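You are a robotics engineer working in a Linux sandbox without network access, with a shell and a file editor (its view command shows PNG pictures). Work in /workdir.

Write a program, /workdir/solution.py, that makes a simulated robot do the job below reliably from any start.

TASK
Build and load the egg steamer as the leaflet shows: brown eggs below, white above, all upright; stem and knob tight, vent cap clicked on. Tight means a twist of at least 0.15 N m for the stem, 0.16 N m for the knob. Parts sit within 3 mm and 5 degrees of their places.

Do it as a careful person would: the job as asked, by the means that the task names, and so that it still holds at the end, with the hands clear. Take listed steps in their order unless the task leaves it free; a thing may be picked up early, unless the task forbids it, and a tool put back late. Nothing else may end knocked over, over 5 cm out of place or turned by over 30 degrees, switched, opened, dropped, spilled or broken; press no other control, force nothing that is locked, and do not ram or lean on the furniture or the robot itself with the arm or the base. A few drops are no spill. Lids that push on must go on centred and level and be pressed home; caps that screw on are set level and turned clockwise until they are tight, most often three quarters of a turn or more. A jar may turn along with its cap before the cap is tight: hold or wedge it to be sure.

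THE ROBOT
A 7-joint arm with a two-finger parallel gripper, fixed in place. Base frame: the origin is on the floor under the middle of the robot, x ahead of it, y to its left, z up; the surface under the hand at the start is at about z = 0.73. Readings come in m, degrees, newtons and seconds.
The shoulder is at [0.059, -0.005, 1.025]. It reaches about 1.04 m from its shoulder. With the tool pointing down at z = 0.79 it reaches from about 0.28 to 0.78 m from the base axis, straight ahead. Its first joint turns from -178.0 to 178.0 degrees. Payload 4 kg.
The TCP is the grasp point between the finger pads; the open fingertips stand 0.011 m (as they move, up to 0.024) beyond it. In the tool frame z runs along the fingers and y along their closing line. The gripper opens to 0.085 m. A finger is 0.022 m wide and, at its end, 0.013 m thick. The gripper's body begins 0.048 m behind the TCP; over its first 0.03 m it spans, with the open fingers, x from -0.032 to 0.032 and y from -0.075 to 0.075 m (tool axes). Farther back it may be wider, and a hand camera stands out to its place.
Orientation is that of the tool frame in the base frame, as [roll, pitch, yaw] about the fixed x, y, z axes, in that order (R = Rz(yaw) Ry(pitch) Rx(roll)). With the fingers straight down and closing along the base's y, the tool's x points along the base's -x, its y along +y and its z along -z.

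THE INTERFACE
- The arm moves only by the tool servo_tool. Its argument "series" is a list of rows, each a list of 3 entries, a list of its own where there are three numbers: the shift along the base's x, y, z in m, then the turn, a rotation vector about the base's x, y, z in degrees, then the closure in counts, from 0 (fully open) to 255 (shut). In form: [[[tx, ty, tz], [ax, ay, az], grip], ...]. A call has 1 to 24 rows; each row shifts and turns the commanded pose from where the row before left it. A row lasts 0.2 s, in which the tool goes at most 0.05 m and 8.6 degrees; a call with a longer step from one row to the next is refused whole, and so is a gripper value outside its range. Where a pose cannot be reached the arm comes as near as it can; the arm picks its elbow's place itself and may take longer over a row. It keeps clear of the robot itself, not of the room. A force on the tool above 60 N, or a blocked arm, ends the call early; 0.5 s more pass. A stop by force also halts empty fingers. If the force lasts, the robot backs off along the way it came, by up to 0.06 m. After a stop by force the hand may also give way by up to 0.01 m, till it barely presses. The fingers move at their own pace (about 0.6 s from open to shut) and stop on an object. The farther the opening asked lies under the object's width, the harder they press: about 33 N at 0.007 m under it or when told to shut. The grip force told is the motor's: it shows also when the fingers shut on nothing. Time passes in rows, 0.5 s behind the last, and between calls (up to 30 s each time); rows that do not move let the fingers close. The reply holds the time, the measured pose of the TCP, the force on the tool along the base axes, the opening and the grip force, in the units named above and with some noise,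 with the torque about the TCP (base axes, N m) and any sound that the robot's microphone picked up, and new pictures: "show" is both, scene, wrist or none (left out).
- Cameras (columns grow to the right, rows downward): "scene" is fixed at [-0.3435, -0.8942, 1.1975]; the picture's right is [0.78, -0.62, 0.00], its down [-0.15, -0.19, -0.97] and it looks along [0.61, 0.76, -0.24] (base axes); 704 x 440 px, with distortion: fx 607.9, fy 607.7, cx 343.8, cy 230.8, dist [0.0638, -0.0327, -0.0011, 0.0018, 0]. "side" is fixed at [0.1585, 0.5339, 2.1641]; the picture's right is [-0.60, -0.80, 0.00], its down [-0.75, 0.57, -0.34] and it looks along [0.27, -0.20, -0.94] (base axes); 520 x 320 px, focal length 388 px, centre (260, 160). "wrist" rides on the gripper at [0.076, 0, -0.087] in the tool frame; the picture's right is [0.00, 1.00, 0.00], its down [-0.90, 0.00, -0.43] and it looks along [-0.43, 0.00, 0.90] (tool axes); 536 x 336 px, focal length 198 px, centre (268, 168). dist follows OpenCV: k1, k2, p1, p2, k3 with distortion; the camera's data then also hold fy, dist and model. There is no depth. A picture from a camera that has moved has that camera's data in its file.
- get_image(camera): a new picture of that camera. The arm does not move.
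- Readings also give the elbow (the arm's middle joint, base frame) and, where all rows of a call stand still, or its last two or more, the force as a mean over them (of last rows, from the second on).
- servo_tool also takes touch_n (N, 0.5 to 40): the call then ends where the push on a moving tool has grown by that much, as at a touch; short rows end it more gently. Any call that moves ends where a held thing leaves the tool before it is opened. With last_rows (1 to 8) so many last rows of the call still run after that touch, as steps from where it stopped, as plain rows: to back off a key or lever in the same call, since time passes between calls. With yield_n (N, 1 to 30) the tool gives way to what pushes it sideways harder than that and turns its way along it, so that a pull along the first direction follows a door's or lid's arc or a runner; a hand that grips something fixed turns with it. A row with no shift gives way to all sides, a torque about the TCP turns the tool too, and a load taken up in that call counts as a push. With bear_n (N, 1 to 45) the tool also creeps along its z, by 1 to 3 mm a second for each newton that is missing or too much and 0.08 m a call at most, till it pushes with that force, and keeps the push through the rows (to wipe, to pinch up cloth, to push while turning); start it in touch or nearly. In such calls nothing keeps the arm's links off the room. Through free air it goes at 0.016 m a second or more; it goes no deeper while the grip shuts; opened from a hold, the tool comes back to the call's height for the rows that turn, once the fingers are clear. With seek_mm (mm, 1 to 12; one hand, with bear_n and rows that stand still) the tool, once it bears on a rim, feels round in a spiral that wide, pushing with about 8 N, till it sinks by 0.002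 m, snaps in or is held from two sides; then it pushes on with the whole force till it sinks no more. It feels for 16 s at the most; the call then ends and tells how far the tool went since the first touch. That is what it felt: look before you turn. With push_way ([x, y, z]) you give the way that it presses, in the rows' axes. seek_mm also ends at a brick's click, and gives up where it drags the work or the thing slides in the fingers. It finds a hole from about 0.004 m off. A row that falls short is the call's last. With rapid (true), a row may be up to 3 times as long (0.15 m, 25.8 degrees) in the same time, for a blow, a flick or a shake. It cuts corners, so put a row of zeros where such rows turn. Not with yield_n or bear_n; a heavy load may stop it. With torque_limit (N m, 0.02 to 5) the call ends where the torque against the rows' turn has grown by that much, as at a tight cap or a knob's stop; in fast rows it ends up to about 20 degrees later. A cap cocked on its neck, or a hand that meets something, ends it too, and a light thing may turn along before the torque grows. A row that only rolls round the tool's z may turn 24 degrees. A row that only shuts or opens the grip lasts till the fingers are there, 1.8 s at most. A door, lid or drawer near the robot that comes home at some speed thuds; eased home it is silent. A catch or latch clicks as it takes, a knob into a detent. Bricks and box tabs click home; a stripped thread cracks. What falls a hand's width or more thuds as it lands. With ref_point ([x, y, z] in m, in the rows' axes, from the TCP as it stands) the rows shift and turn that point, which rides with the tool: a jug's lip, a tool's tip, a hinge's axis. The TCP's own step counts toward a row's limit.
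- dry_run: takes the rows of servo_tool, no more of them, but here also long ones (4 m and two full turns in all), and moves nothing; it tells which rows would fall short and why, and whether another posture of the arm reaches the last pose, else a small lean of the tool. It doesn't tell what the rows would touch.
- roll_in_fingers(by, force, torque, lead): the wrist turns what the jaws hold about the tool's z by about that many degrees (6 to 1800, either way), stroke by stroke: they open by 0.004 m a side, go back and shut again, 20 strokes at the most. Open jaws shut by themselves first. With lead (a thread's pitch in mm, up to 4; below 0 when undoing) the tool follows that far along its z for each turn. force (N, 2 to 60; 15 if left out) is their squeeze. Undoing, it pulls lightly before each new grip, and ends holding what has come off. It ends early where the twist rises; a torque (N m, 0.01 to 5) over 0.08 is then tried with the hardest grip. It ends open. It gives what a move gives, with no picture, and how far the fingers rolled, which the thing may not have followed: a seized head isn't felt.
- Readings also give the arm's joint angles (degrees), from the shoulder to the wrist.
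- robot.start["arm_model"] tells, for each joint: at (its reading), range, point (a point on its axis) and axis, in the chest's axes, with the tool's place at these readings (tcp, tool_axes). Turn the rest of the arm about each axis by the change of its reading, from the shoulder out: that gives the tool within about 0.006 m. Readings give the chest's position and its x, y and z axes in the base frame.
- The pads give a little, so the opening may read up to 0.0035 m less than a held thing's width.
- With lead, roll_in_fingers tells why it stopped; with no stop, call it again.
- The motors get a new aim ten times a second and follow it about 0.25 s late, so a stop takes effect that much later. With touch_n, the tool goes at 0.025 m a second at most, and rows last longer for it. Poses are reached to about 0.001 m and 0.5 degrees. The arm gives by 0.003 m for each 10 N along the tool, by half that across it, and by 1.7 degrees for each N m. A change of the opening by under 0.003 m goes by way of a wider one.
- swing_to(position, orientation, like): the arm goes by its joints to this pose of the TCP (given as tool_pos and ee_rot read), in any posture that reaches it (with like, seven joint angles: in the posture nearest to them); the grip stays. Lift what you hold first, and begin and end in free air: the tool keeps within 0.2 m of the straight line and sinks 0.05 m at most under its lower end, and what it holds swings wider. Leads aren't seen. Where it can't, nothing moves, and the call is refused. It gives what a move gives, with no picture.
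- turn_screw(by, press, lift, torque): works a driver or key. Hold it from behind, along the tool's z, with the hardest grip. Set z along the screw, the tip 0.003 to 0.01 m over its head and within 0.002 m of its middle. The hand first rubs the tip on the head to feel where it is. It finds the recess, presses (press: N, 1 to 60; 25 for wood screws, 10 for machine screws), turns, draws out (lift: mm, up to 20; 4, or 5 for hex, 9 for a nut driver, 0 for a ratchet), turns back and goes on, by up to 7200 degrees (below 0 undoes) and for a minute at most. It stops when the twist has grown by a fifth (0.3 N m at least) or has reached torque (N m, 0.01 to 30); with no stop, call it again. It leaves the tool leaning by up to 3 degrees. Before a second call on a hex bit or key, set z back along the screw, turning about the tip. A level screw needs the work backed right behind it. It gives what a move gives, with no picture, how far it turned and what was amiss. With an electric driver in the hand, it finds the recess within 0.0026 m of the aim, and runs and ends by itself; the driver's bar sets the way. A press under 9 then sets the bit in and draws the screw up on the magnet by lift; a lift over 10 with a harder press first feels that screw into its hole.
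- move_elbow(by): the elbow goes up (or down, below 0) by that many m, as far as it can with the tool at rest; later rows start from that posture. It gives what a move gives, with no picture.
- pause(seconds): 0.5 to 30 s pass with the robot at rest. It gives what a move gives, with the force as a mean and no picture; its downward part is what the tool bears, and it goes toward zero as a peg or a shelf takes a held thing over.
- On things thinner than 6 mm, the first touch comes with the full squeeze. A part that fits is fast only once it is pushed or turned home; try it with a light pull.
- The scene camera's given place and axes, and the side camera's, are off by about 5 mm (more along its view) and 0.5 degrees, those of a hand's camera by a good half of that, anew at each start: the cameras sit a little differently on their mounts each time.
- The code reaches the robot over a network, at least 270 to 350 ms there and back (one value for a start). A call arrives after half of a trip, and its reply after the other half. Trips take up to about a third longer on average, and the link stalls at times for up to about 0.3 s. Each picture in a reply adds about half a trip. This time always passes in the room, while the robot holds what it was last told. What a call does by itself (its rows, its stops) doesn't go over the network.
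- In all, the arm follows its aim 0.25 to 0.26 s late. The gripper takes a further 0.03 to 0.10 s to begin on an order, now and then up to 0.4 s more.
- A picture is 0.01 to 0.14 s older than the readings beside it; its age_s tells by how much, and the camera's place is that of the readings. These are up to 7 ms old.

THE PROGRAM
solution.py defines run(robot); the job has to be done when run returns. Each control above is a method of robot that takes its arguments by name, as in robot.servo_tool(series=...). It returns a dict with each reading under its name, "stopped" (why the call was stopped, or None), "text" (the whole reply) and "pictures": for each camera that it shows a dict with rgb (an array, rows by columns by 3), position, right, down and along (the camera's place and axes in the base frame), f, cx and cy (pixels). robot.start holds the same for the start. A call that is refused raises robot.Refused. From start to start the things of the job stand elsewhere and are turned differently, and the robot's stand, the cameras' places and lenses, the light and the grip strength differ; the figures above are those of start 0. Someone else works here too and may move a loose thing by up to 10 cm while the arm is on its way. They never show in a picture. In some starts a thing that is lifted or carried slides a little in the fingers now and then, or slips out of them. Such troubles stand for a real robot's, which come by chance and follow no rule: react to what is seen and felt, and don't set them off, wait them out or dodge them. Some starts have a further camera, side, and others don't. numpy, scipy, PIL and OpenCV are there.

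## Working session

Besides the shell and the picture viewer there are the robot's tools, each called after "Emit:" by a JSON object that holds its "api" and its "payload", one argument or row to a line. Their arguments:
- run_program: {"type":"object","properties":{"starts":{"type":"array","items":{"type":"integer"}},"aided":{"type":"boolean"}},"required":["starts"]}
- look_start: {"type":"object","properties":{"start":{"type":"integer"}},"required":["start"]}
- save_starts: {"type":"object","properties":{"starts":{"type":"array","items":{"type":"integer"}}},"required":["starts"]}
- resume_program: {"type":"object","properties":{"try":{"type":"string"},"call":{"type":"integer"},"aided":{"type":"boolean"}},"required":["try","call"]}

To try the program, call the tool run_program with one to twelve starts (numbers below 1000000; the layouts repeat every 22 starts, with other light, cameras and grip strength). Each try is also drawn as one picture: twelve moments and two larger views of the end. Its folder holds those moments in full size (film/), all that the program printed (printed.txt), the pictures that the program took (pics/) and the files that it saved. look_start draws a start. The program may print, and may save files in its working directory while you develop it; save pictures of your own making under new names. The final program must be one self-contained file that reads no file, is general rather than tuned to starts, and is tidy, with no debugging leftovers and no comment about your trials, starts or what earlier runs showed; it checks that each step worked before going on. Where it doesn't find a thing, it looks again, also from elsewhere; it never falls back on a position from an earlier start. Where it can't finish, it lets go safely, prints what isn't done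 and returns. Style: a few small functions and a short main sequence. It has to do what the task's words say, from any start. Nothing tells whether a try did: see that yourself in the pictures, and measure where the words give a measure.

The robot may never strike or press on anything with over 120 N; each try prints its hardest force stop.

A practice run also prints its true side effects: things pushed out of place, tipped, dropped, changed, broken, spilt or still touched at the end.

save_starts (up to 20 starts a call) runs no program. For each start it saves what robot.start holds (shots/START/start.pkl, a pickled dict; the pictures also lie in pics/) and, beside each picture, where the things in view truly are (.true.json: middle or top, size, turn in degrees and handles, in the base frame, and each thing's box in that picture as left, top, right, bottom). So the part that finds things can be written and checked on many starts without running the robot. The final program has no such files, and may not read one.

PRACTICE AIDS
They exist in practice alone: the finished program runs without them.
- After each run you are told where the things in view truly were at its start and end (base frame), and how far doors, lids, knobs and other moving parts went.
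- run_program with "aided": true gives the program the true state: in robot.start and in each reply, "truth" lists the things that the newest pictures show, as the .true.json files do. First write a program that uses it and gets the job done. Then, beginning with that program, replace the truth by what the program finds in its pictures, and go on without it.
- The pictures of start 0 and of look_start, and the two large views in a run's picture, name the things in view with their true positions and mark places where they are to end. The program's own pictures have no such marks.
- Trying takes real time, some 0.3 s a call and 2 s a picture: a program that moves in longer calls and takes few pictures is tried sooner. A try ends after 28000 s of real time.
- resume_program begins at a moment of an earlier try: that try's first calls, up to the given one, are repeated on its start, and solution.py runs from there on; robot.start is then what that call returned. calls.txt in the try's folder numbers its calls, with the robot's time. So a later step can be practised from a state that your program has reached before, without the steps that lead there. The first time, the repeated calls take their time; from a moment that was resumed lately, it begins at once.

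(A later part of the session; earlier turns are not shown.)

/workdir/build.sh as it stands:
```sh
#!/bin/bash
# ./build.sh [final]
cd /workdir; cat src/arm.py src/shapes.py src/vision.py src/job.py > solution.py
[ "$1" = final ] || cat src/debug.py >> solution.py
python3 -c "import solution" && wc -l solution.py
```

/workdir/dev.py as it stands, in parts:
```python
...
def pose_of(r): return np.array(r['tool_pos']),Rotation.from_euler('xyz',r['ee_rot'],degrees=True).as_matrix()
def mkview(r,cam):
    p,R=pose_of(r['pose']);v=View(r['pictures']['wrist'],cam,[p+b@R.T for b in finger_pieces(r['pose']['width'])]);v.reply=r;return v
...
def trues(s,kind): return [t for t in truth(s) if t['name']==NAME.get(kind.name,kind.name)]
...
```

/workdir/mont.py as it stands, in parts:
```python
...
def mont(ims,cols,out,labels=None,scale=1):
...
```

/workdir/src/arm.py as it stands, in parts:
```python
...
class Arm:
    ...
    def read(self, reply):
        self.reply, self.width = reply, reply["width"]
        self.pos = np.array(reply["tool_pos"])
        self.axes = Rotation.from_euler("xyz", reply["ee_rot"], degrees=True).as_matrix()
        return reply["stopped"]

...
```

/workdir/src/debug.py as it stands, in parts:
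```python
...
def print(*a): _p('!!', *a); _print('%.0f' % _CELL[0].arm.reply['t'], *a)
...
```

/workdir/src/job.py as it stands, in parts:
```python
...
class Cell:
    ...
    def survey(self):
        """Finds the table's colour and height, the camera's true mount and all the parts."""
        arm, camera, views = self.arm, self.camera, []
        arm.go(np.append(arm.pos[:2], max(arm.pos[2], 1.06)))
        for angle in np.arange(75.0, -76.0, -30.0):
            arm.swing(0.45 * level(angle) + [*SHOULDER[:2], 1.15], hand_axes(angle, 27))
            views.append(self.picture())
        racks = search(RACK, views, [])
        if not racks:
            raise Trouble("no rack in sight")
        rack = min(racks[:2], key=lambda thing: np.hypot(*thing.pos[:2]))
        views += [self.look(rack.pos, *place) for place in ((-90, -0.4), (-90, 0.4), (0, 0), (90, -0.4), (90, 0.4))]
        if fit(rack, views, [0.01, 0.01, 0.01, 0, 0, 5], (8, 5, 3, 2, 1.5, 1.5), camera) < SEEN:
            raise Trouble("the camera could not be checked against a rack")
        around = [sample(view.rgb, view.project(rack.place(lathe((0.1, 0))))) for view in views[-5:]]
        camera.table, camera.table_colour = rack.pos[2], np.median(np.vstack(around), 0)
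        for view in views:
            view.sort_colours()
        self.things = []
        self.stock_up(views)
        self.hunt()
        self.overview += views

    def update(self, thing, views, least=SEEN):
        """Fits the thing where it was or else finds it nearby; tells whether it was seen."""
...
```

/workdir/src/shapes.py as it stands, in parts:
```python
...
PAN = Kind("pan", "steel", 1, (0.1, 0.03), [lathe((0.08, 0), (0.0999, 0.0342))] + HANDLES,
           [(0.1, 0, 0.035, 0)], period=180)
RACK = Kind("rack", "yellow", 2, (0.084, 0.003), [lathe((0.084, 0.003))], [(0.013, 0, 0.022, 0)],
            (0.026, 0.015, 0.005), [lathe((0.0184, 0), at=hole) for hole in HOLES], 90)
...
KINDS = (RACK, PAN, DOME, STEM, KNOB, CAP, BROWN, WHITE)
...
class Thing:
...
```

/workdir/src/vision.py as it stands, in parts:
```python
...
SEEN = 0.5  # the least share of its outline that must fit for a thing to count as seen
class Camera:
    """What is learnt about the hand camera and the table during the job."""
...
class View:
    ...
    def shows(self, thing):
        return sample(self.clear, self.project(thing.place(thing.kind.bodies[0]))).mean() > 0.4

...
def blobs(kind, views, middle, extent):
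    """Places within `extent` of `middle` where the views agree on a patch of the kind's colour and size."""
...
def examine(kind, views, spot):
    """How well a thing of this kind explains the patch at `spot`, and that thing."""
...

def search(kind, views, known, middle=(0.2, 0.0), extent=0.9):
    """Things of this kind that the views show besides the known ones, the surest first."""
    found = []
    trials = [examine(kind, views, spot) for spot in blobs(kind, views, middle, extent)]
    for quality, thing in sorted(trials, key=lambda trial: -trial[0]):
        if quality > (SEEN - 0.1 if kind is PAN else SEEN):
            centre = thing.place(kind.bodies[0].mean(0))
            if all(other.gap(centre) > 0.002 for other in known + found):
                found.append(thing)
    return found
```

```bash
cd /workdir && cat dev.py mont.py truth.py && ls runs | tail -5 && ls runs/017_start22 && cat runs/017_start22/trace.txt | cut -c1-220 | head -40
```

```text
import pickle,glob,sys,time
from dataclasses import dataclass
for f in ('arm','shapes','vision'): exec(compile(open(f'src/{f}.py').read(),f'src/{f}.py','exec'))
from mont import mont
from truth import truth
np.set_printoptions(precision=4,suppress=True,linewidth=200)
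def pose_of(r): return np.array(r['tool_pos']),Rotation.from_euler('xyz',r['ee_rot'],degrees=True).as_matrix()
def mkview(r,cam):
    p,R=pose_of(r['pose']);v=View(r['pictures']['wrist'],cam,[p+b@R.T for b in finger_pieces(r['pose']['width'])]);v.reply=r;return v
def loadlog(f,cam=None):
    cam=cam or Camera();L=pickle.load(open(f,'rb'))
    V=[]
    for t,r in L:
        v=mkview(r,cam);v.tag=t;V.append(v)
    return cam,V
def table_colour(cam,V,racks):
    S=[]
    for v in V:
        for c in racks:
            px=v.project(lathe((0.1,0),at=np.r_[c[:2],cam.table]));S.append(sample(v.rgb,px)[sample(v.clear,px)>0.99])
    cam.table_colour=np.median(np.vstack(S),0)
    for v in V:v.sort_colours()
def draw(v,things=(),scale=3,edges=True):
    im=cv2.resize(v.rgb[:,:,::-1].astype(np.uint8),None,fx=scale,fy=scale,interpolation=cv2.INTER_CUBIC)
    for t in things:
        for p in v.project(t.place(outline(v,t)[0])):
            if abs(p).max()<2000: cv2.circle(im,tuple(((p+.5)*scale).astype(int)),1,(255,0,0),-1)
        if edges:
            for p in find_edges(v,t,1.5)[2]: cv2.circle(im,tuple(((p+.5)*scale).astype(int)),1,(0,0,255),-1)
    return im
def crop(v,t,r,size=300,edges=True):
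    c=t.place(np.mean(t.kind.bodies[0],0));u=v.project(c);d=((c-v.pos)@v.axes)[2];h=r/d*v.focal;k=size/2/h
    im=cv2.warpAffine(v.rgb[:,:,::-1].astype(np.uint8),np.array([[k,0,size/2-u[0]*k],[0,k,size/2-u[1]*k]]),(size,size),flags=cv2.INTER_CUBIC)
    for P,col in ((v.project(t.place(outline(v,t)[0])),(255,0,0)),(find_edges(v,t,1.5)[2] if edges else [],(0,0,255))):
        for p in P: cv2.circle(im,tuple(((p-u)*k+size/2).round().astype(int)),1,col,-1)
    return im
NAME={'rack':'egg rack','pan':'steamer pan','dome':'steamer dome','brown egg':'large egg','white egg':'large egg'}
def trues(s,kind): return [t for t in truth(s) if t['name']==NAME.get(kind.name,kind.name)]
def nearest_true(s,t): return min(trues(s,t.kind),key=lambda x:np.linalg.norm(np.array(x['centre'][:2])-t.pos[:2]))
FILES=sorted(glob.glob('runs/01[56]_*/log.pkl'))
def calibrated(f,verbose=False):
    s=int(f.split('start')[1].split('/')[0]);cam,V=loadlog(f)
    S=[v for v in V if v.tag in('wide','survey')]
    B=blobs(RACK,S,[.2,0],.9);table_colour(cam,V,B[:2])
    q,rack=examine(RACK,S,min(B[:2],key=lambda p:np.hypot(*p[:2])))
    C=[v for v in V if v.tag=='cal']
    q2=fit(rack,C+S,[.01,.01,.01,0,0,5],(8,5,3,2,1.5,1.5),cam);cam.table=rack.pos[2]
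    if verbose: print(s,len(B),round(q,2),round(q2,2),(cam.shift*1000).round(1),cam.turn.round(2),'rack err',((rack.pos-nearest_true(s,rack)['centre']+.011*UP)*1000).round(1))
    return s,cam,V
import cv2,numpy as np,sys
def mont(ims,cols,out,labels=None,scale=1):
    ims=[cv2.resize(i,None,fx=scale,fy=scale,interpolation=cv2.INTER_CUBIC) if scale!=1 else i.copy() for i in ims]
    h=max(i.shape[0] for i in ims);w=max(i.shape[1] for i in ims)
    rows=(len(ims)+cols-1)//cols
    M=np.zeros((rows*h,cols*w,3),np.uint8)
    for k,i in enumerate(ims):
        if labels: cv2.putText(i,str(labels[k]),(3,14),0,0.5,(0,255,255),1)
        M[k//cols*h:k//cols*h+i.shape[0],k%cols*w:k%cols*w+i.shape[1]]=i
    cv2.imwrite(out,M)
import json,glob,pickle,numpy as np
def truth(s):
    T={}
    for f in glob.glob(f'shots/{s%22}/pics/*.true.json'):
        j=json.load(open(f)); j=j if isinstance(j,list) else j.get('things',j)
        for y in j: T[y['name'],tuple(y.get('centre',[0]))]=y
    return list(T.values())
016_start35
016_start36
016_start40
016_start43
017_start22
calls.txt
film
film.png
log.pkl
pics
printed.txt
solution.py
trace.txt
   0.0 > survey
   0.0      #1 servo_tool 1  [0.4502, 0.0942, 1.0803] F [1.3, -1.0, 0.7] Mz 0.01 w 0.0854 0.1 q [-33, 27, -72, 84, 26, 87, 141] ['mean force: [-0.19, -0.13, -0.17]']
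   1.0      #2 swing_to 0  [0.1761, 0.4352, 1.1501] F [-0.2, -0.9, -0.5] Mz 0.01 w 0.0854 0.0 q [62, 0, -13, 94, 0, 60, 0] 
   9.1    pic 0 survey
   9.1      #4 swing_to 0  [0.3784, 0.3178, 1.1501] F [0.0, -0.5, 0.2] Mz -0.02 w 0.0854 0.1 q [45, -1, 1, 94, 0, 59, 0] 
  11.8    pic 1 survey
  11.8      #6 swing_to 0  [0.4947, 0.1162, 1.1497] F [-0.5, -0.3, 0.3] Mz 0.03 w 0.0854 0.0 q [29, -1, 14, 94, 0, 60, 0] 
  14.8    pic 2 survey
  14.8      #8 swing_to 0  [0.4946, -0.1165, 1.1497] F [0.7, 0.6, -0.3] Mz -0.01 w 0.0854 0.0 q [13, -2, 28, 95, 0, 59, 0] 
  18.5    pic 3 survey
  18.5      #10 swing_to 0  [0.3777, -0.3183, 1.1501] F [-0.3, -0.2, 0.1] Mz 0.04 w 0.0854 0.1 q [-17, -2, 28, 95, 1, 59, 0] 
  22.7    pic 4 survey
  22.7      #12 swing_to 0  [0.1756, -0.4343, 1.1497] F [0.8, -0.1, -0.3] Mz 0.01 w 0.0854 0.0 q [-52, -1, 22, 95, 0, 59, 0] 
  26.9    pic 5 survey
  26.9 !! no rack in sight; trying again
  26.9 > recover
  26.9      #14 servo_tool 1  [0.1761, -0.4342, 1.1498] F [0.5, 0.0, 0.0] Mz -0.03 w 0.0854 0.1 q [-52, -1, 22, 95, 0, 59, 0] ['mean force: [0.11, -0.15, -0.13]']
  30.2 > survey
  30.2      #15 servo_tool 1  [0.1761, -0.4342, 1.1498] F [-0.6, -0.8, -0.7] Mz 0.01 w 0.0854 0.1 q [-52, -1, 22, 95, 0, 59, 0] ['mean force: [-0.01, -0.4, -0.02]']
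  31.3      #16 swing_to 0  [0.176, 0.4348, 1.1497] F [0.2, -0.1, -0.5] Mz 0.01 w 0.0854 0.1 q [59, 0, -16, 94, 0, 59, 0] 
  38.0    pic 6 survey
  38.0      #18 swing_to 0  [0.3786, 0.3178, 1.15] F [-0.3, -0.4, 0.3] Mz 0.0 w 0.0854 0.1 q [43, 0, -2, 94, -1, 60, 1] 
  40.5    pic 7 survey
  40.5      #20 swing_to 0  [0.4945, 0.1162, 1.1501] F [0.1, -0.1, -0.1] Mz 0.01 w 0.0854 0.1 q [27, -1, 12, 95, 0, 59, 0] 
  43.7    pic 8 survey
  43.7      #22 swing_to 0  [0.4946, -0.1162, 1.1499] F [-0.3, -0.6, -0.5] Mz 0.03 w 0.0854 0.1 q [11, -1, 26, 95, 0, 60, 0] 
  47.2    pic 9 survey
  47.2      #24 swing_to 0  [0.3784, -0.318, 1.1498] F [-0.3, -0.5, 0.4] Mz 0.02 w 0.0854 0.1 q [-25, -1, 20, 95, 0, 59, 0] 
  51.3    pic 10 survey
  51.3      #26 swing_to 0  [0.1758, -0.4346, 1.1502] F [0.7, 0.7, 0.8] Mz -0.04 w 0.0854 0.1 q [-60, -1, 16, 95, 0, 60, 0] 
  55.2    pic 11 survey
  55.2 !! no rack in sight; giving up
  55.2 !! Not done: no rack in sight
```

```bash
cd /workdir && cat >> dev.py <<'EOF'
KBY={k.name:k for k in KINDS}
def load(run,cam=None,own=True):
    """new debug log -> list of views; each has .reply (dict), camera as at that time"""
    f=glob.glob(f'runs/{run}*/log.pkl')[0];V=[]
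    for r in pickle.load(open(f,'rb')):
        p=r['pictures']['wrist'];p['rgb']=cv2.imdecode(p['rgb'],1)
        c=cam
        if c is None: c=Camera();vars(c).update(r['camera'])
        v=mkview(r,c);v.tag=r['tag'];v.things=[Thing(KBY[n],a,b,bu) for n,a,b,bu,h in r['things']]
        v.held=None
        if r['in_hand']:
            P,R=pose_of(r['pose']);n,a,b=r['in_hand'];v.held=Thing(KBY[n],P+R@a,R@b)
        V.append(v)
    return V
def bgr(v): return v.rgb[:,:,::-1].astype(np.uint8)
EOF
cat > t7.py <<'EOF'
from dev import *
cam=Camera();V=load('017',cam)[:6]
B=blobs(RACK,V,(.2,0),.9);print(B)
for b in B: 
    q,t=examine(RACK,V,b);print(q,t and t.pos, [v.shows(Thing(RACK,b,np.eye(3))) for v in V])
print([t['centre'] for t in trues(22,RACK)])
mont([bgr(v) for v in V],3,'v/a.png')
EOF
python3 t7.py
```

```text
[[0.7   0.484 0.733]
 [0.72  0.236 0.733]]
0.47811150395466845 [0.7031 0.4843 0.7289] [np.True_, np.True_, np.True_, np.True_, np.False_, np.False_]
0.4623489362739606 [0.7226 0.2379 0.7281] [np.True_, np.True_, np.True_, np.True_, np.True_, np.False_]
[[0.704, 0.484, 0.741], [0.723, 0.237, 0.741]]
```

View /workdir/v/a.png

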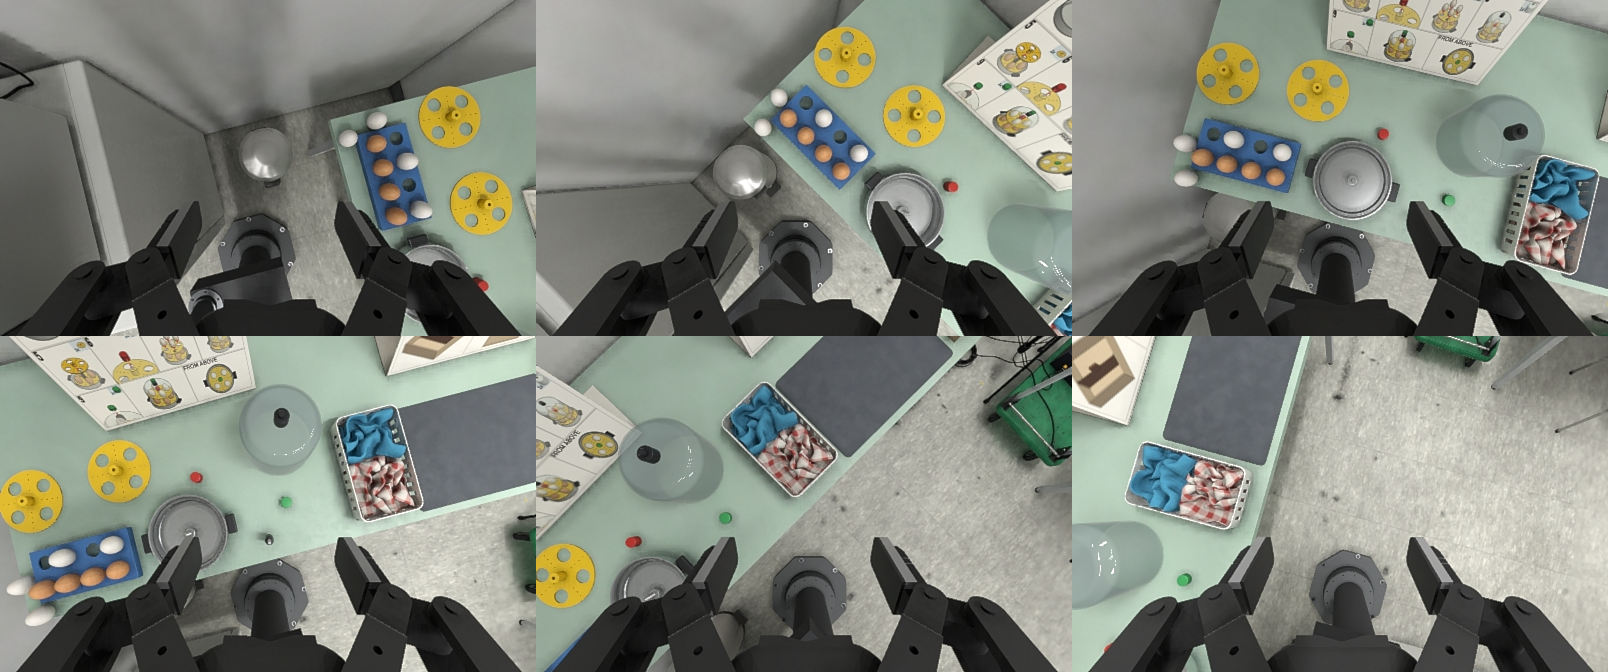

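```bash
cd /workdir && python3 - <<'EOF'
import re
s=open('src/job.py').read()
s=s.replace('''        racks = search(RACK, views, [])
        if not racks:''','''        racks = search(RACK, views, [], least=SEEN / 2)
        if not racks:''')
open('src/job.py','w').write(s)
s=open('src/vision.py').read()
s=s.replace('''def search(kind, views, known, middle=(0.2, 0.0), extent=0.9):''','''def search(kind, views, known, middle=(0.2, 0.0), extent=0.9, least=SEEN):''')
s=s.replace('''quality > (SEEN - 0.1 if kind is PAN else SEEN)''','''quality > (least - 0.1 if kind is PAN else least)''')
open('src/vision.py','w').write(s)
EOF
./build.sh
```

```text
926 solution.py
```

Emit:
{"api": "run_program", "payload": {
  "starts": [22],
  "aided": true
}}

```text
start 22: the program ran to its end; ended at 863 s after 407 calls; force stops 0; side effects: es knob is still touched; picture: runs/018_start22/film.png
truly, at the start (base frame, m): steamer pan middle [0.513, 0.086, 0.757], turned -91.0 degrees; egg rack middle [0.704, 0.484, 0.741], turned 83.0 degrees; egg rack middle [0.723, 0.237, 0.741], turned -92.0 degrees; large egg middle [0.471, 0.464, 0.765], turned -90.0 degrees; large egg middle [0.471, 0.401, 0.765], turned -90.0 degrees; large egg middle [0.471, 0.338, 0.765], turned -90.0 degrees; large egg middle [0.471, 0.275, 0.765], turned -90.0 degrees; large egg middle [0.493, 0.522, 0.758], turned -179.0 degrees; large egg middle [0.535, 0.401, 0.765], turned -90.0 degrees; large egg middle [0.409, 0.496, 0.758], turned 82.0 degrees; large egg middle [0.535, 0.275, 0.765], turned -90.0 degrees; steamer dome middle [0.693, -0.197, 0.81], turned -113.0 degrees; stem middle [0.446, -0.108, 0.769], turned -54.0 degrees; knob middle [0.652, 0.037, 0.74],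 turned -69.0 degrees; vent cap middle [0.527, -0.177, 0.737], turned 175.0 degrees; egg holder middle [0.503, 0.37, 0.74], turned -90.0 degrees
truly, at the end (base frame, m): steamer pan middle [0.513, 0.085, 0.757], turned -100.0 degrees; egg rack middle [0.513, 0.086, 0.828], turned -1.0 degrees; egg rack middle [0.512, 0.085, 0.761], turned -9.0 degrees; large egg middle [0.469, 0.053, 0.768], turned -166.0 degrees; large egg middle [0.48, 0.129, 0.768], turned -13.0 degrees; large egg middle [0.544, 0.042, 0.768], turned 132.0 degrees; large egg middle [0.556, 0.117, 0.768], turned -93.0 degrees; large egg middle [0.493, 0.522, 0.758], turned -179.0 degrees; large egg middle [0.537, 0.401, 0.765], turned -90.0 degrees; large egg middle [0.409, 0.496, 0.758], turned 82.0 degrees; large egg middle [0.537, 0.275, 0.765], turned -90.0 degrees; steamer dome middle [0.693, -0.197, 0.81], turned -113.0 degrees; stem middle [0.513, 0.085, 0.811], turned 16.0 degrees; knob middle [0.384, 0.061, 0.957], turned -131.0 degrees; vent cap middle [0.527, -0.177, 0.737], turned 175.0 degrees; egg holder middle [0.505, 0.369, 0.74], turned -90.0 degrees
734 the pan is not to be seen; trying again
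779 the pan is not to be seen; trying again
821 the pan is not to be seen; trying again
862 the pan is not to be seen; giving up
862 Not done: the pan is not to be seen
wall 1184
```

View /workdir/runs/018_start22/film.png

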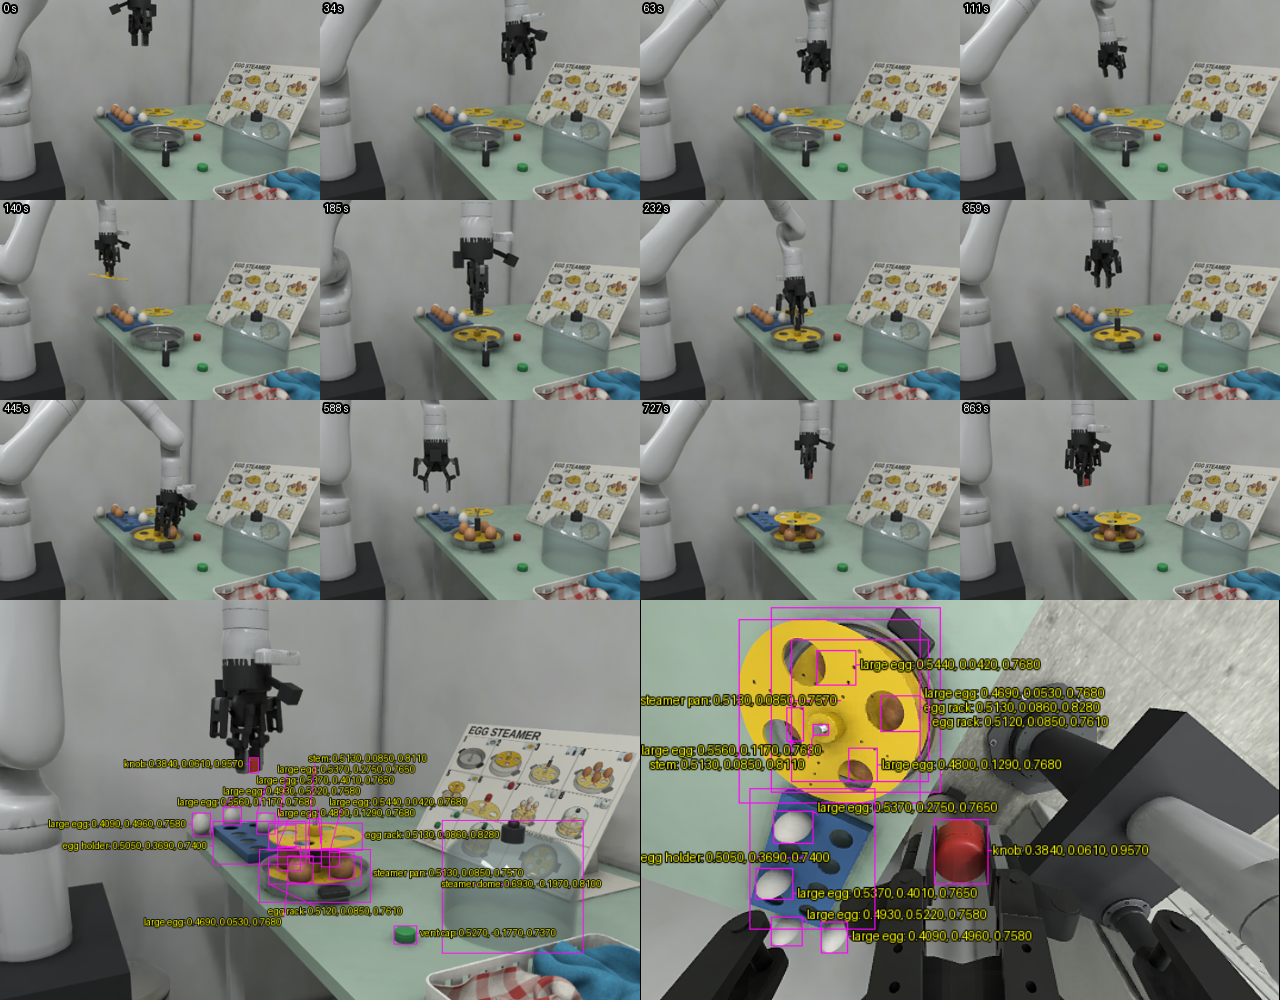

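```bash
cd /workdir; grep -v '  #' runs/018_start22/trace.txt | grep -v ' pic ' | cut -c1-190 | head -130
```

```text
   0.0 > survey
  63.5   fit survey 11 q 0.93 rack [0.7239 0.2365 0.7307] tilt 0.0@0 yaw 88.4 TRUE [0.723, 0.237, 0.741] yaw -92.0 tilt 0
  63.5 > hunt
 103.1 > set_on rack pan
 103.1 > locate rack
 116.6   fit update 2 q 0.95 rack [0.7238 0.2365 0.7304] tilt 0.0@0 yaw 88.4 TRUE [0.723, 0.237, 0.741] yaw -92.0 tilt 0
 116.6 > pick rack
 116.6   grasp heading 0 tilt 10
 124.3   fit pick 3 q 0.95 rack [0.7238 0.2364 0.7305] tilt 0.0@0 yaw 88.4 TRUE [0.723, 0.237, 0.741] yaw -92.0 tilt 0
 124.3   fit pick 1 q 0.96 rack [0.7237 0.2364 0.7305] tilt 0.0@0 yaw 88.4 TRUE [0.723, 0.237, 0.741] yaw -92.0 tilt 0
 133.1 > locate pan
 145.6   fit update 2 q 0.54 pan [0.5139 0.0859 0.7301] tilt 0.0@0 yaw 88.5 TRUE [0.513, 0.086, 0.757] yaw -91.0 tilt 0
 145.6   place heading 99 tilt 10 1.0
 155.2   held rack [0.5165 0.086  0.8091] tilt 0.1@-25 yaw 178.7
 155.2   fit check_hold 1 q 0.85 rack [0.5175 0.0848 0.8091] tilt 0.5@-67 yaw 179.2 TRUE [0.517, 0.085, 0.82] yaw -1.0 tilt 0
 155.2   fit set_on 3 q 0.56 pan [0.514  0.0855 0.7297] tilt 0.0@0 yaw 88.7 TRUE [0.513, 0.086, 0.757] yaw -91.0 tilt 0
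 168.0 > set_on stem pan
 168.0 > locate stem
 181.5   fit update 2 q 0.82 stem [ 0.4472 -0.1088  0.7304] tilt 0.0@0 yaw 0.0 TRUE [0.446, -0.108, 0.769] yaw -54.0 tilt 0
 181.5 > pick stem
 181.5   grasp heading 16 tilt 10
 189.2   fit pick 3 q 0.81 stem [ 0.4472 -0.1086  0.7302] tilt 0.0@0 yaw 0.0 TRUE [0.446, -0.108, 0.769] yaw -54.0 tilt 0
 189.2   fit pick 1 q 0.81 stem [ 0.4474 -0.1085  0.7302] tilt 0.0@0 yaw 0.0 TRUE [0.446, -0.108, 0.769] yaw -54.0 tilt 0
 198.2 > locate pan
 208.3   fit update 2 q 0.64 pan [0.5138 0.086  0.7297] tilt 0.0@0 yaw 88.7 TRUE [0.513, 0.086, 0.757] yaw -91.0 tilt 0
 208.3   place heading 78 tilt 10 1.0
 215.8   held stem [0.5138 0.086  0.8072] tilt 0.3@-1 yaw 88.5
 215.8   fit check_hold 1 q 0.62 stem [0.5145 0.0853 0.8078] tilt 0.8@-11 yaw 88.5 TRUE [0.514, 0.085, 0.846] yaw 34.0 tilt 0
 215.8   fit set_on 3 q 0.60 pan [0.5138 0.0856 0.7297] tilt 0.0@0 yaw 88.7 TRUE [0.513, 0.086, 0.757] yaw -91.0 tilt 0
 233.5 > tighten stem pan
 324.8 > inspect rack
 346.9   fit inspect 4 q 0.81 rack [0.5132 0.0853 0.7501] tilt 0.4@-146 yaw 171.3 TRUE [0.512, 0.085, 0.761] yaw -9.0 tilt 0
 346.9 > locate brown egg
 357.8   fit update 2 q 0.93 brown egg [0.4717 0.2753 0.764 ] tilt 1.2@-143 yaw 2.6 TRUE [0.471, 0.275, 0.765] yaw -90.0 tilt 0
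 357.8 > pick brown egg
 357.8   grasp heading 13 tilt 0
 365.1   fit pick 3 q 0.88 brown egg [0.4718 0.2752 0.7637] tilt 0.8@142 yaw 4.2 TRUE [0.471, 0.275, 0.765] yaw -90.0 tilt 0
 365.1   fit pick 1 q 0.86 brown egg [0.4719 0.2752 0.7637] tilt 0.8@142 yaw 4.2 TRUE [0.471, 0.275, 0.765] yaw -90.0 tilt 0
 375.5 > seat_egg rack
 375.5   place heading 29 tilt 1 1.0
 380.9   held brown egg [0.5566 0.1159 0.8284] tilt 0.1@122 yaw 0.1
 380.9   fit check_hold 1 q 0.76 brown egg [0.5567 0.1153 0.8283] tilt 0.3@160 yaw 0.1 TRUE [0.556, 0.116, 0.83] yaw -94.0 tilt 0
 380.9   fit seat_egg 1 q 0.87 rack [0.5131 0.0855 0.7501] tilt 0.4@-146 yaw 171.4 TRUE [0.512, 0.085, 0.761] yaw -9.0 tilt 0
 394.4 > locate brown egg
 404.0   fit update 2 q 0.95 brown egg [0.4723 0.3376 0.7644] tilt 1.2@-105 yaw 2.7 TRUE [0.471, 0.338, 0.765] yaw -90.0 tilt 0
 404.0 > pick brown egg
 404.0   grasp heading 35 tilt 0
 411.8   fit pick 3 q 0.93 brown egg [0.4724 0.3376 0.7641] tilt 0.1@119 yaw 3.4 TRUE [0.471, 0.338, 0.765] yaw -90.0 tilt 0
 411.8   fit pick 1 q 0.93 brown egg [0.4724 0.3376 0.7641] tilt 0.1@119 yaw 3.4 TRUE [0.471, 0.338, 0.765] yaw -90.0 tilt 0
 424.4 > seat_egg rack
 424.4   place heading -69 tilt 0 1.0
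 435.2   held brown egg [0.5442 0.0405 0.8275] tilt 0.0@166 yaw -135.1
 435.2   fit check_hold 1 q 0.86 brown egg [0.5444 0.0407 0.8266] tilt 0.3@52 yaw -135.1 TRUE [0.544, 0.041, 0.829] yaw 132.0 tilt 1
 435.2   fit seat_egg 1 q 0.82 rack [0.5125 0.0852 0.7501] tilt 0.4@-146 yaw 171.1 TRUE [0.512, 0.085, 0.761] yaw -9.0 tilt 0
 452.9 > locate brown egg
 466.4   fit update 2 q 0.95 brown egg [0.4727 0.4004 0.7643] tilt 2.0@-114 yaw -0.8 TRUE [0.472, 0.401, 0.765] yaw -90.0 tilt 0
 466.4 > pick brown egg
 466.4   grasp heading 2 tilt 0
 473.4   fit pick 3 q 0.91 brown egg [0.4727 0.4003 0.7641] tilt 0.5@-107 yaw -1.2 TRUE [0.472, 0.401, 0.765] yaw -90.0 tilt 0
 473.4   fit pick 1 q 0.90 brown egg [0.4728 0.4003 0.7641] tilt 0.5@-107 yaw -1.2 TRUE [0.472, 0.401, 0.765] yaw -90.0 tilt 0
 488.0 > seat_egg rack
 488.0   place heading 105 tilt 1 1.0
 495.1   held brown egg [0.4808 0.1281 0.8282] tilt 0.0@-24 yaw 75.0
 495.1   fit check_hold 1 q 0.78 brown egg [0.4822 0.1271 0.8276] tilt 0.4@75 yaw 75.0 TRUE [0.481, 0.128, 0.83] yaw -13.0 tilt 0
 495.1   fit seat_egg 1 q 0.77 rack [0.5131 0.0853 0.7501] tilt 0.4@-146 yaw 171.2 TRUE [0.512, 0.085, 0.761] yaw -9.0 tilt 0
 513.0 > locate brown egg
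 524.0   fit update 2 q 0.94 brown egg [0.4717 0.4632 0.7643] tilt 2.3@-98 yaw 1.2 TRUE [0.471, 0.463, 0.765] yaw -89.0 tilt 0
 524.0 > pick brown egg
 524.0   grasp heading 54 tilt 0
 532.4   fit pick 3 q 0.93 brown egg [0.4719 0.4631 0.7643] tilt 1.2@-129 yaw 1.2 TRUE [0.471, 0.463, 0.765] yaw -89.0 tilt 0
 532.4   fit pick 1 q 0.94 brown egg [0.472  0.463  0.7643] tilt 1.2@-129 yaw 1.2 TRUE [0.471, 0.463, 0.765] yaw -89.0 tilt 0
 547.7 > seat_egg rack
 547.7   place heading 19 tilt 1 1.0
 556.2   held brown egg [0.4704 0.0527 0.8262] tilt 0.1@-53 yaw -75.0
 556.2   fit check_hold 1 q 0.87 brown egg [0.4712 0.0526 0.8257] tilt 1.7@27 yaw -75.0 TRUE [0.471, 0.053, 0.828] yaw -166.0 tilt 1
 556.2   fit seat_egg 1 q 0.34 rack [0.5131 0.085  0.7501] tilt 0.4@-146 yaw 171.0 TRUE [0.512, 0.085, 0.761] yaw -9.0 tilt 0
 570.7 > inspect rack
 594.9   fit inspect 4 q 0.45 rack [0.5132 0.0852 0.7502] tilt 0.4@-146 yaw 171.2 TRUE [0.512, 0.085, 0.761] yaw -9.0 tilt 0
 594.9   fit inspect 4 q 0.65 brown egg [0.5565 0.1171 0.7667] tilt 0.9@4 yaw 4.0 TRUE [0.556, 0.117, 0.768] yaw -93.0 tilt 0
 594.9   fit inspect 4 q 0.66 brown egg [0.5448 0.0418 0.7669] tilt 3.5@60 yaw -131.0 TRUE [0.544, 0.042, 0.768] yaw 132.0 tilt 1
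 594.9   fit inspect 4 q 0.66 brown egg [0.4809 0.1286 0.7668] tilt 0.8@1 yaw 78.1 TRUE [0.48, 0.129, 0.768] yaw -13.0 tilt 1
 594.9   fit inspect 4 q 0.68 brown egg [0.4692 0.0532 0.7665] tilt 1.5@-122 yaw -76.4 TRUE [0.469, 0.053, 0.768] yaw -166.0 tilt 1
 594.9 > set_on rack pan
 594.9 > locate rack
 606.7   fit update 2 q 0.94 rack [0.7048 0.4837 0.7308] tilt 0.0@0 yaw 82.8 TRUE [0.704, 0.484, 0.741] yaw 83.0 tilt 0
 606.7 > pick rack
 606.7   grasp heading 3 tilt 20
 614.4   fit pick 3 q 0.94 rack [0.7049 0.4837 0.7307] tilt 0.0@0 yaw 82.8 TRUE [0.704, 0.484, 0.741] yaw 83.0 tilt 0
 614.4   fit pick 1 q 0.95 rack [0.7049 0.4837 0.7307] tilt 0.0@0 yaw 82.8 TRUE [0.704, 0.484, 0.741] yaw 83.0 tilt 0
 624.4 > locate pan
 636.7   fit update 2 q 0.46 pan [0.5131 0.0854 0.73  ] tilt 0.0@0 yaw 89.5 TRUE [0.513, 0.085, 0.757] yaw -100.0 tilt 0
 636.7   place heading -54 tilt 20 1.0
 645.8   held rack [0.5125 0.0863 0.8754] tilt 0.1@-87 yaw -0.5
 645.8   fit check_hold 1 q 0.69 rack [0.5124 0.0865 0.8754] tilt 0.4@-125 yaw -0.6 TRUE [0.512, 0.087, 0.886] yaw -1.0 tilt 0
 645.8   fit set_on 3 q 0.45 pan [0.5131 0.0854 0.73  ] tilt 0.0@0 yaw 89.5 TRUE [0.513, 0.085, 0.757] yaw -100.0 tilt 0
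 663.1 > set_on knob pan
 663.1 > locate knob
 672.8   fit update 2 q 0.84 knob [0.6526 0.037  0.7301] tilt 0.0@0 yaw 0.0 TRUE [0.652, 0.037, 0.74] yaw -69.0 tilt 0
 672.8 > pick knob
 672.8   grasp heading -4 tilt 0
 680.7   fit pick 3 q 0.86 knob [0.6526 0.037  0.73  ] tilt 0.0@0 yaw 0.0 TRUE [0.652, 0.037, 0.74] yaw -69.0 tilt 0
 680.7   fit pick 1 q 0.89 knob [0.6526 0.037  0.73  ] tilt 0.0@0 yaw 0.0 TRUE [0.652, 0.037, 0.74] yaw -69.0 tilt 0
 696.4 > locate pan
 706.4   fit update 2 q 0.32 pan [0.513  0.0851 0.7298] tilt 0.0@0 yaw 85.1 TRUE [0.513, 0.085, 0.757] yaw -100.0 tilt 0
 718.3   fit update 4 q 0.32 pan [0.5133 0.0849 0.7295] tilt 0.0@0 yaw 85.8 TRUE [0.513, 0.085, 0.757] yaw -100.0 tilt 0
 734.5   fit update 6 q 0.29 pan [0.5133 0.0851 0.7294] tilt 0.0@0 yaw 86.8 TRUE [0.513, 0.085, 0.757] yaw -100.0 tilt 0
 734.5 !! the pan is not to be seen; trying again
 734.5 > recover
 734.5 > set_on knob pan
 734.5 > locate pan
 748.1   fit update 2 q 0.32 pan [0.5131 0.0852 0.73  ] tilt 0.0@0 yaw 91.2 TRUE [0.513, 0.085, 0.757] yaw -100.0 tilt 0
 759.9   fit update 4 q 0.32 pan [0.5133 0.0851 0.7296] tilt 0.0@0 yaw 87.7 TRUE [0.513, 0.085, 0.757] yaw -100.0 tilt 0
 779.3   fit update 6 q 0.30 pan [0.5133 0.0852 0.7295] tilt 0.0@0 yaw 88.3 TRUE [0.513, 0.085, 0.757] yaw -100.0 tilt 0
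 779.3 !! the pan is not to be seen; trying again
 779.3 > recover
 779.3 > set_on knob pan
 779.3 > locate pan
 792.5   fit update 2 q 0.33 pan [0.5131 0.0853 0.7301] tilt 0.0@0 yaw 86.6 TRUE [0.513, 0.085, 0.757] yaw -100.0 tilt 0
 804.2   fit update 4 q 0.31 pan [0.5134 0.0851 0.7296] tilt 0.0@0 yaw 87.4 TRUE [0.513, 0.085, 0.757] yaw -100.0 tilt 0
 820.6   fit update 6 q 0.30 pan [0.5135 0.0851 0.7295] tilt 0.0@0 yaw 86.7 TRUE [0.513, 0.085, 0.757] yaw -100.0 tilt 0
 820.6 !! the pan is not to be seen; trying again
 820.6 > recover
 820.6 > set_on knob pan
 820.6 > locate pan
 833.8   fit update 2 q 0.33 pan [0.513  0.0853 0.7299] tilt 0.0@0 yaw 90.9 TRUE [0.513, 0.085, 0.757] yaw -100.0 tilt 0
 845.8   fit update 4 q 0.31 pan [0.5133 0.085  0.7296] tilt 0.0@0 yaw 89.0 TRUE [0.513, 0.085, 0.757] yaw -100.0 tilt 0
 862.0   fit update 6 q 0.29 pan [0.5132 0.0851 0.7295] tilt 0.0@0 yaw 88.6 TRUE [0.513, 0.085, 0.757] yaw -100.0 tilt 0
 862.0 !! the pan is not to be seen; giving up
 862.0 !! Not done: the pan is not to be seen
```

```bash
cd /workdir && awk '$1>=124 && $1<=326' runs/018_start22/trace.txt | grep '#' | sed 's/servo_tool/st/; s/ q \[/ q[/' | cut -c1-250 | awk '($1>=124&&$1<134)||($1>=155&&$1<168)||($1>=215)'
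```

```text
 124.3      #57 st 15 {'touch_n': 5} [0.7206, 0.2352, 0.7637] F [0.2, 0.4, 0.0] Mz 0.0 w 0.0424 0.1 q[15, 63, -11, 56, 12, 52, -6] 
 128.9      #58 st 1  [0.7209, 0.2356, 0.7607] F [0.1, 0.4, -0.1] Mz 0.03 w 0.0424 0.1 q[15, 63, -11, 56, 12, 51, -6] 
 130.0      #59 st 1  [0.7214, 0.2359, 0.7613] F [-0.6, -0.8, 0.0] Mz 0.0 w 0.0253 25.8 q[15, 63, -11, 56, 12, 51, -6] ['mean force: [0.13, 0.01, 0.1]']
 131.8      #60 st 2  [0.7215, 0.2361, 0.8209] F [-0.5, 0.0, -1.3] Mz 0.01 w 0.0253 25.9 q[15, 59, -12, 54, 12, 58, -5] 
 133.1      #61 st 18  [0.4186, 0.3514, 0.9714] F [0.4, -1.2, -1.2] Mz -0.03 w 0.0253 25.7 q[35, 31, -14, 80, 8, 70, -40] 
 155.2      #71 st 1  [0.5126, 0.0835, 0.8205] F [-0.7, 0.4, -0.4] Mz 0.02 w 0.0253 25.6 q[-17, 43, -33, 99, 17, 47, 89] 
 157.1      #72 st 1  [0.5133, 0.0845, 0.8171] F [0.5, 0.4, -0.8] Mz 0.0 w 0.0253 25.7 q[-17, 44, -33, 98, 17, 46, 89] 
 158.2      #73 st 1  [0.5136, 0.0857, 0.8172] F [0.1, 0.3, -0.7] Mz -0.03 w 0.0253 25.3 q[-16, 44, -33, 98, 17, 46, 88] 
 159.2      #74 st 1  [0.5133, 0.0847, 0.8176] F [0.2, 0.5, -0.6] Mz 0.0 w 0.0253 25.4 q[-17, 43, -33, 98, 17, 46, 89] 
 160.3      #75 st 21 {'touch_n': 4} [0.5127, 0.0849, 0.7813] F [0.6, -0.5, 0.4] Mz -0.02 w 0.0247 25.1 q[-16, 47, -31, 100, 19, 41, 88] ["stopped in row 21: the force on the tool changed by as much as was asked; the commanded pose now lies on the ro
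 165.4      #76 st 1  [0.5126, 0.0849, 0.7812] F [-0.3, -1.1, -0.6] Mz -0.01 w 0.0424 0.1 q[-16, 47, -31, 100, 19, 41, 88] ['mean force: [0.16, -0.13, 0.02]']
 166.7      #77 st 2  [0.5119, 0.0852, 0.8428] F [0.5, 0.7, -0.3] Mz -0.01 w 0.0424 0.1 q[-18, 41, -35, 98, 16, 50, 89] 
 215.8      #102 st 1  [0.5142, 0.0894, 0.8296] F [0.0, -0.2, 0.0] Mz 0.03 w 0.0221 25.4 q[4, 39, -20, 98, 29, 52, 48] 
 217.7      #103 st 1  [0.5119, 0.0879, 0.8255] F [-0.2, 0.5, -1.1] Mz 0.01 w 0.0221 25.7 q[4, 40, -20, 99, 29, 51, 48] 
 218.9      #104 st 1  [0.512, 0.0882, 0.8256] F [-0.2, -0.2, -0.5] Mz 0.01 w 0.0221 25.5 q[4, 40, -20, 99, 29, 51, 48] 
 220.0      #105 st 1  [0.5129, 0.0876, 0.8265] F [0.3, -0.6, -0.1] Mz 0.01 w 0.0221 26.0 q[4, 40, -20, 98, 29, 51, 48] 
 221.1      #106 st 1  [0.5132, 0.0887, 0.8263] F [0.1, -0.8, -0.7] Mz -0.01 w 0.0221 25.2 q[4, 40, -20, 98, 29, 51, 48] 
 222.2      #107 st 1  [0.5124, 0.089, 0.8262] F [-0.7, 0.3, -0.1] Mz 0.04 w 0.0221 25.5 q[4, 40, -20, 98, 29, 51, 48] 
 223.3      #108 st 1  [0.5125, 0.089, 0.8261] F [0.7, -1.1, -0.9] Mz 0.0 w 0.0221 25.7 q[4, 40, -20, 98, 29, 51, 48] 
 224.3      #109 st 1  [0.513, 0.0875, 0.8259] F [0.5, 0.4, -0.3] Mz 0.0 w 0.0221 25.9 q[4, 40, -20, 98, 29, 51, 48] 
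 225.5      #110 st 8 {'touch_n': 4} [0.5128, 0.0879, 0.8226] F [0.2, 1.7, 0.4] Mz -0.02 w 0.0221 25.0 q[4, 40, -20, 99, 29, 50, 48] ["stopped in row 5: the force on the tool changed by as much as was asked; the commanded pose now lies on the row's l
 227.4      #111 st 2 {'bear_n': 8, 'seek_mm': 4, 'push_way': [0, 0, -1]} [0.5127, 0.0878, 0.8156] F [0.1, 2.7, 1.2] Mz 0.02 w 0.0221 25.2 q[5, 41, -20, 98, 30, 50, 48] ['mean force: [-0.12, 2.04, 5.23]', 'the tool went since the first touch: [0.0, 0
 230.7      #112 st 3 {'touch_n': 4} [0.5127, 0.0878, 0.8156] F [0.6, 0.8, -0.5] Mz -0.03 w 0.0221 26.1 q[5, 41, -20, 98, 30, 50, 48] ["stopped in row 3: the force on the tool changed by as much as was asked; the commanded pose now lies on the row's 
 232.2      #113 st 1  [0.5127, 0.0878, 0.8156] F [0.0, 0.3, 0.1] Mz -0.03 w 0.0377 0.1 q[5, 41, -20, 98, 30, 50, 48] ['mean force: [-0.03, -0.24, -0.09]']
 233.5      #114 st 2  [0.5139, 0.086, 0.8166] F [-0.5, -0.3, 0.9] Mz 0.05 w 0.0377 0.1 q[-6, 40, -26, 101, 24, 44, 57] 
 234.8      #115 roll_in_fingers 0 {'by': 720, 'force': 15, 'torque': 0.24, 'lead': 1} [0.513, 0.0854, 0.8148] F [-0.6, -0.6, 0.3] Mz 0.01 w 0.0324 0.0 q[27, 38, 25, 103, -22, 43, -82] ['mean force: [0.02, 0.07, -0.09]', 'fingers rolled: 720.0', 'str
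 283.2      #116 roll_in_fingers 0 {'by': 720, 'force': 15, 'torque': 0.24, 'lead': 1} [0.5124, 0.0855, 0.8138] F [-0.3, 0.6, 0.0] Mz -0.01 w 0.0324 0.1 q[20, 37, 14, 103, -13, 41, -49] ['mean force: [-0.11, -0.09, -0.02]', 'fingers rolled: 355.0', '
 322.2      #117 st 1  [0.5124, 0.0855, 0.8138] F [-0.5, -0.3, 0.4] Mz 0.01 w 0.0383 0.1 q[20, 37, 14, 103, -13, 41, -49] ['mean force: [0.01, -0.07, -0.02]']
 323.5      #118 st 2  [0.5117, 0.0853, 0.8745] F [-0.3, -0.5, -0.1] Mz 0.04 w 0.0383 0.2 q[22, 31, 16, 100, -11, 50, -51] 
 324.8      #119 st 9  [0.587, 0.2135, 0.9386] F [0.0, 1.1, 0.0] Mz -0.04 w 0.0383 0.1 q[30, 40, 16, 68, -10, 73, -64] 
```

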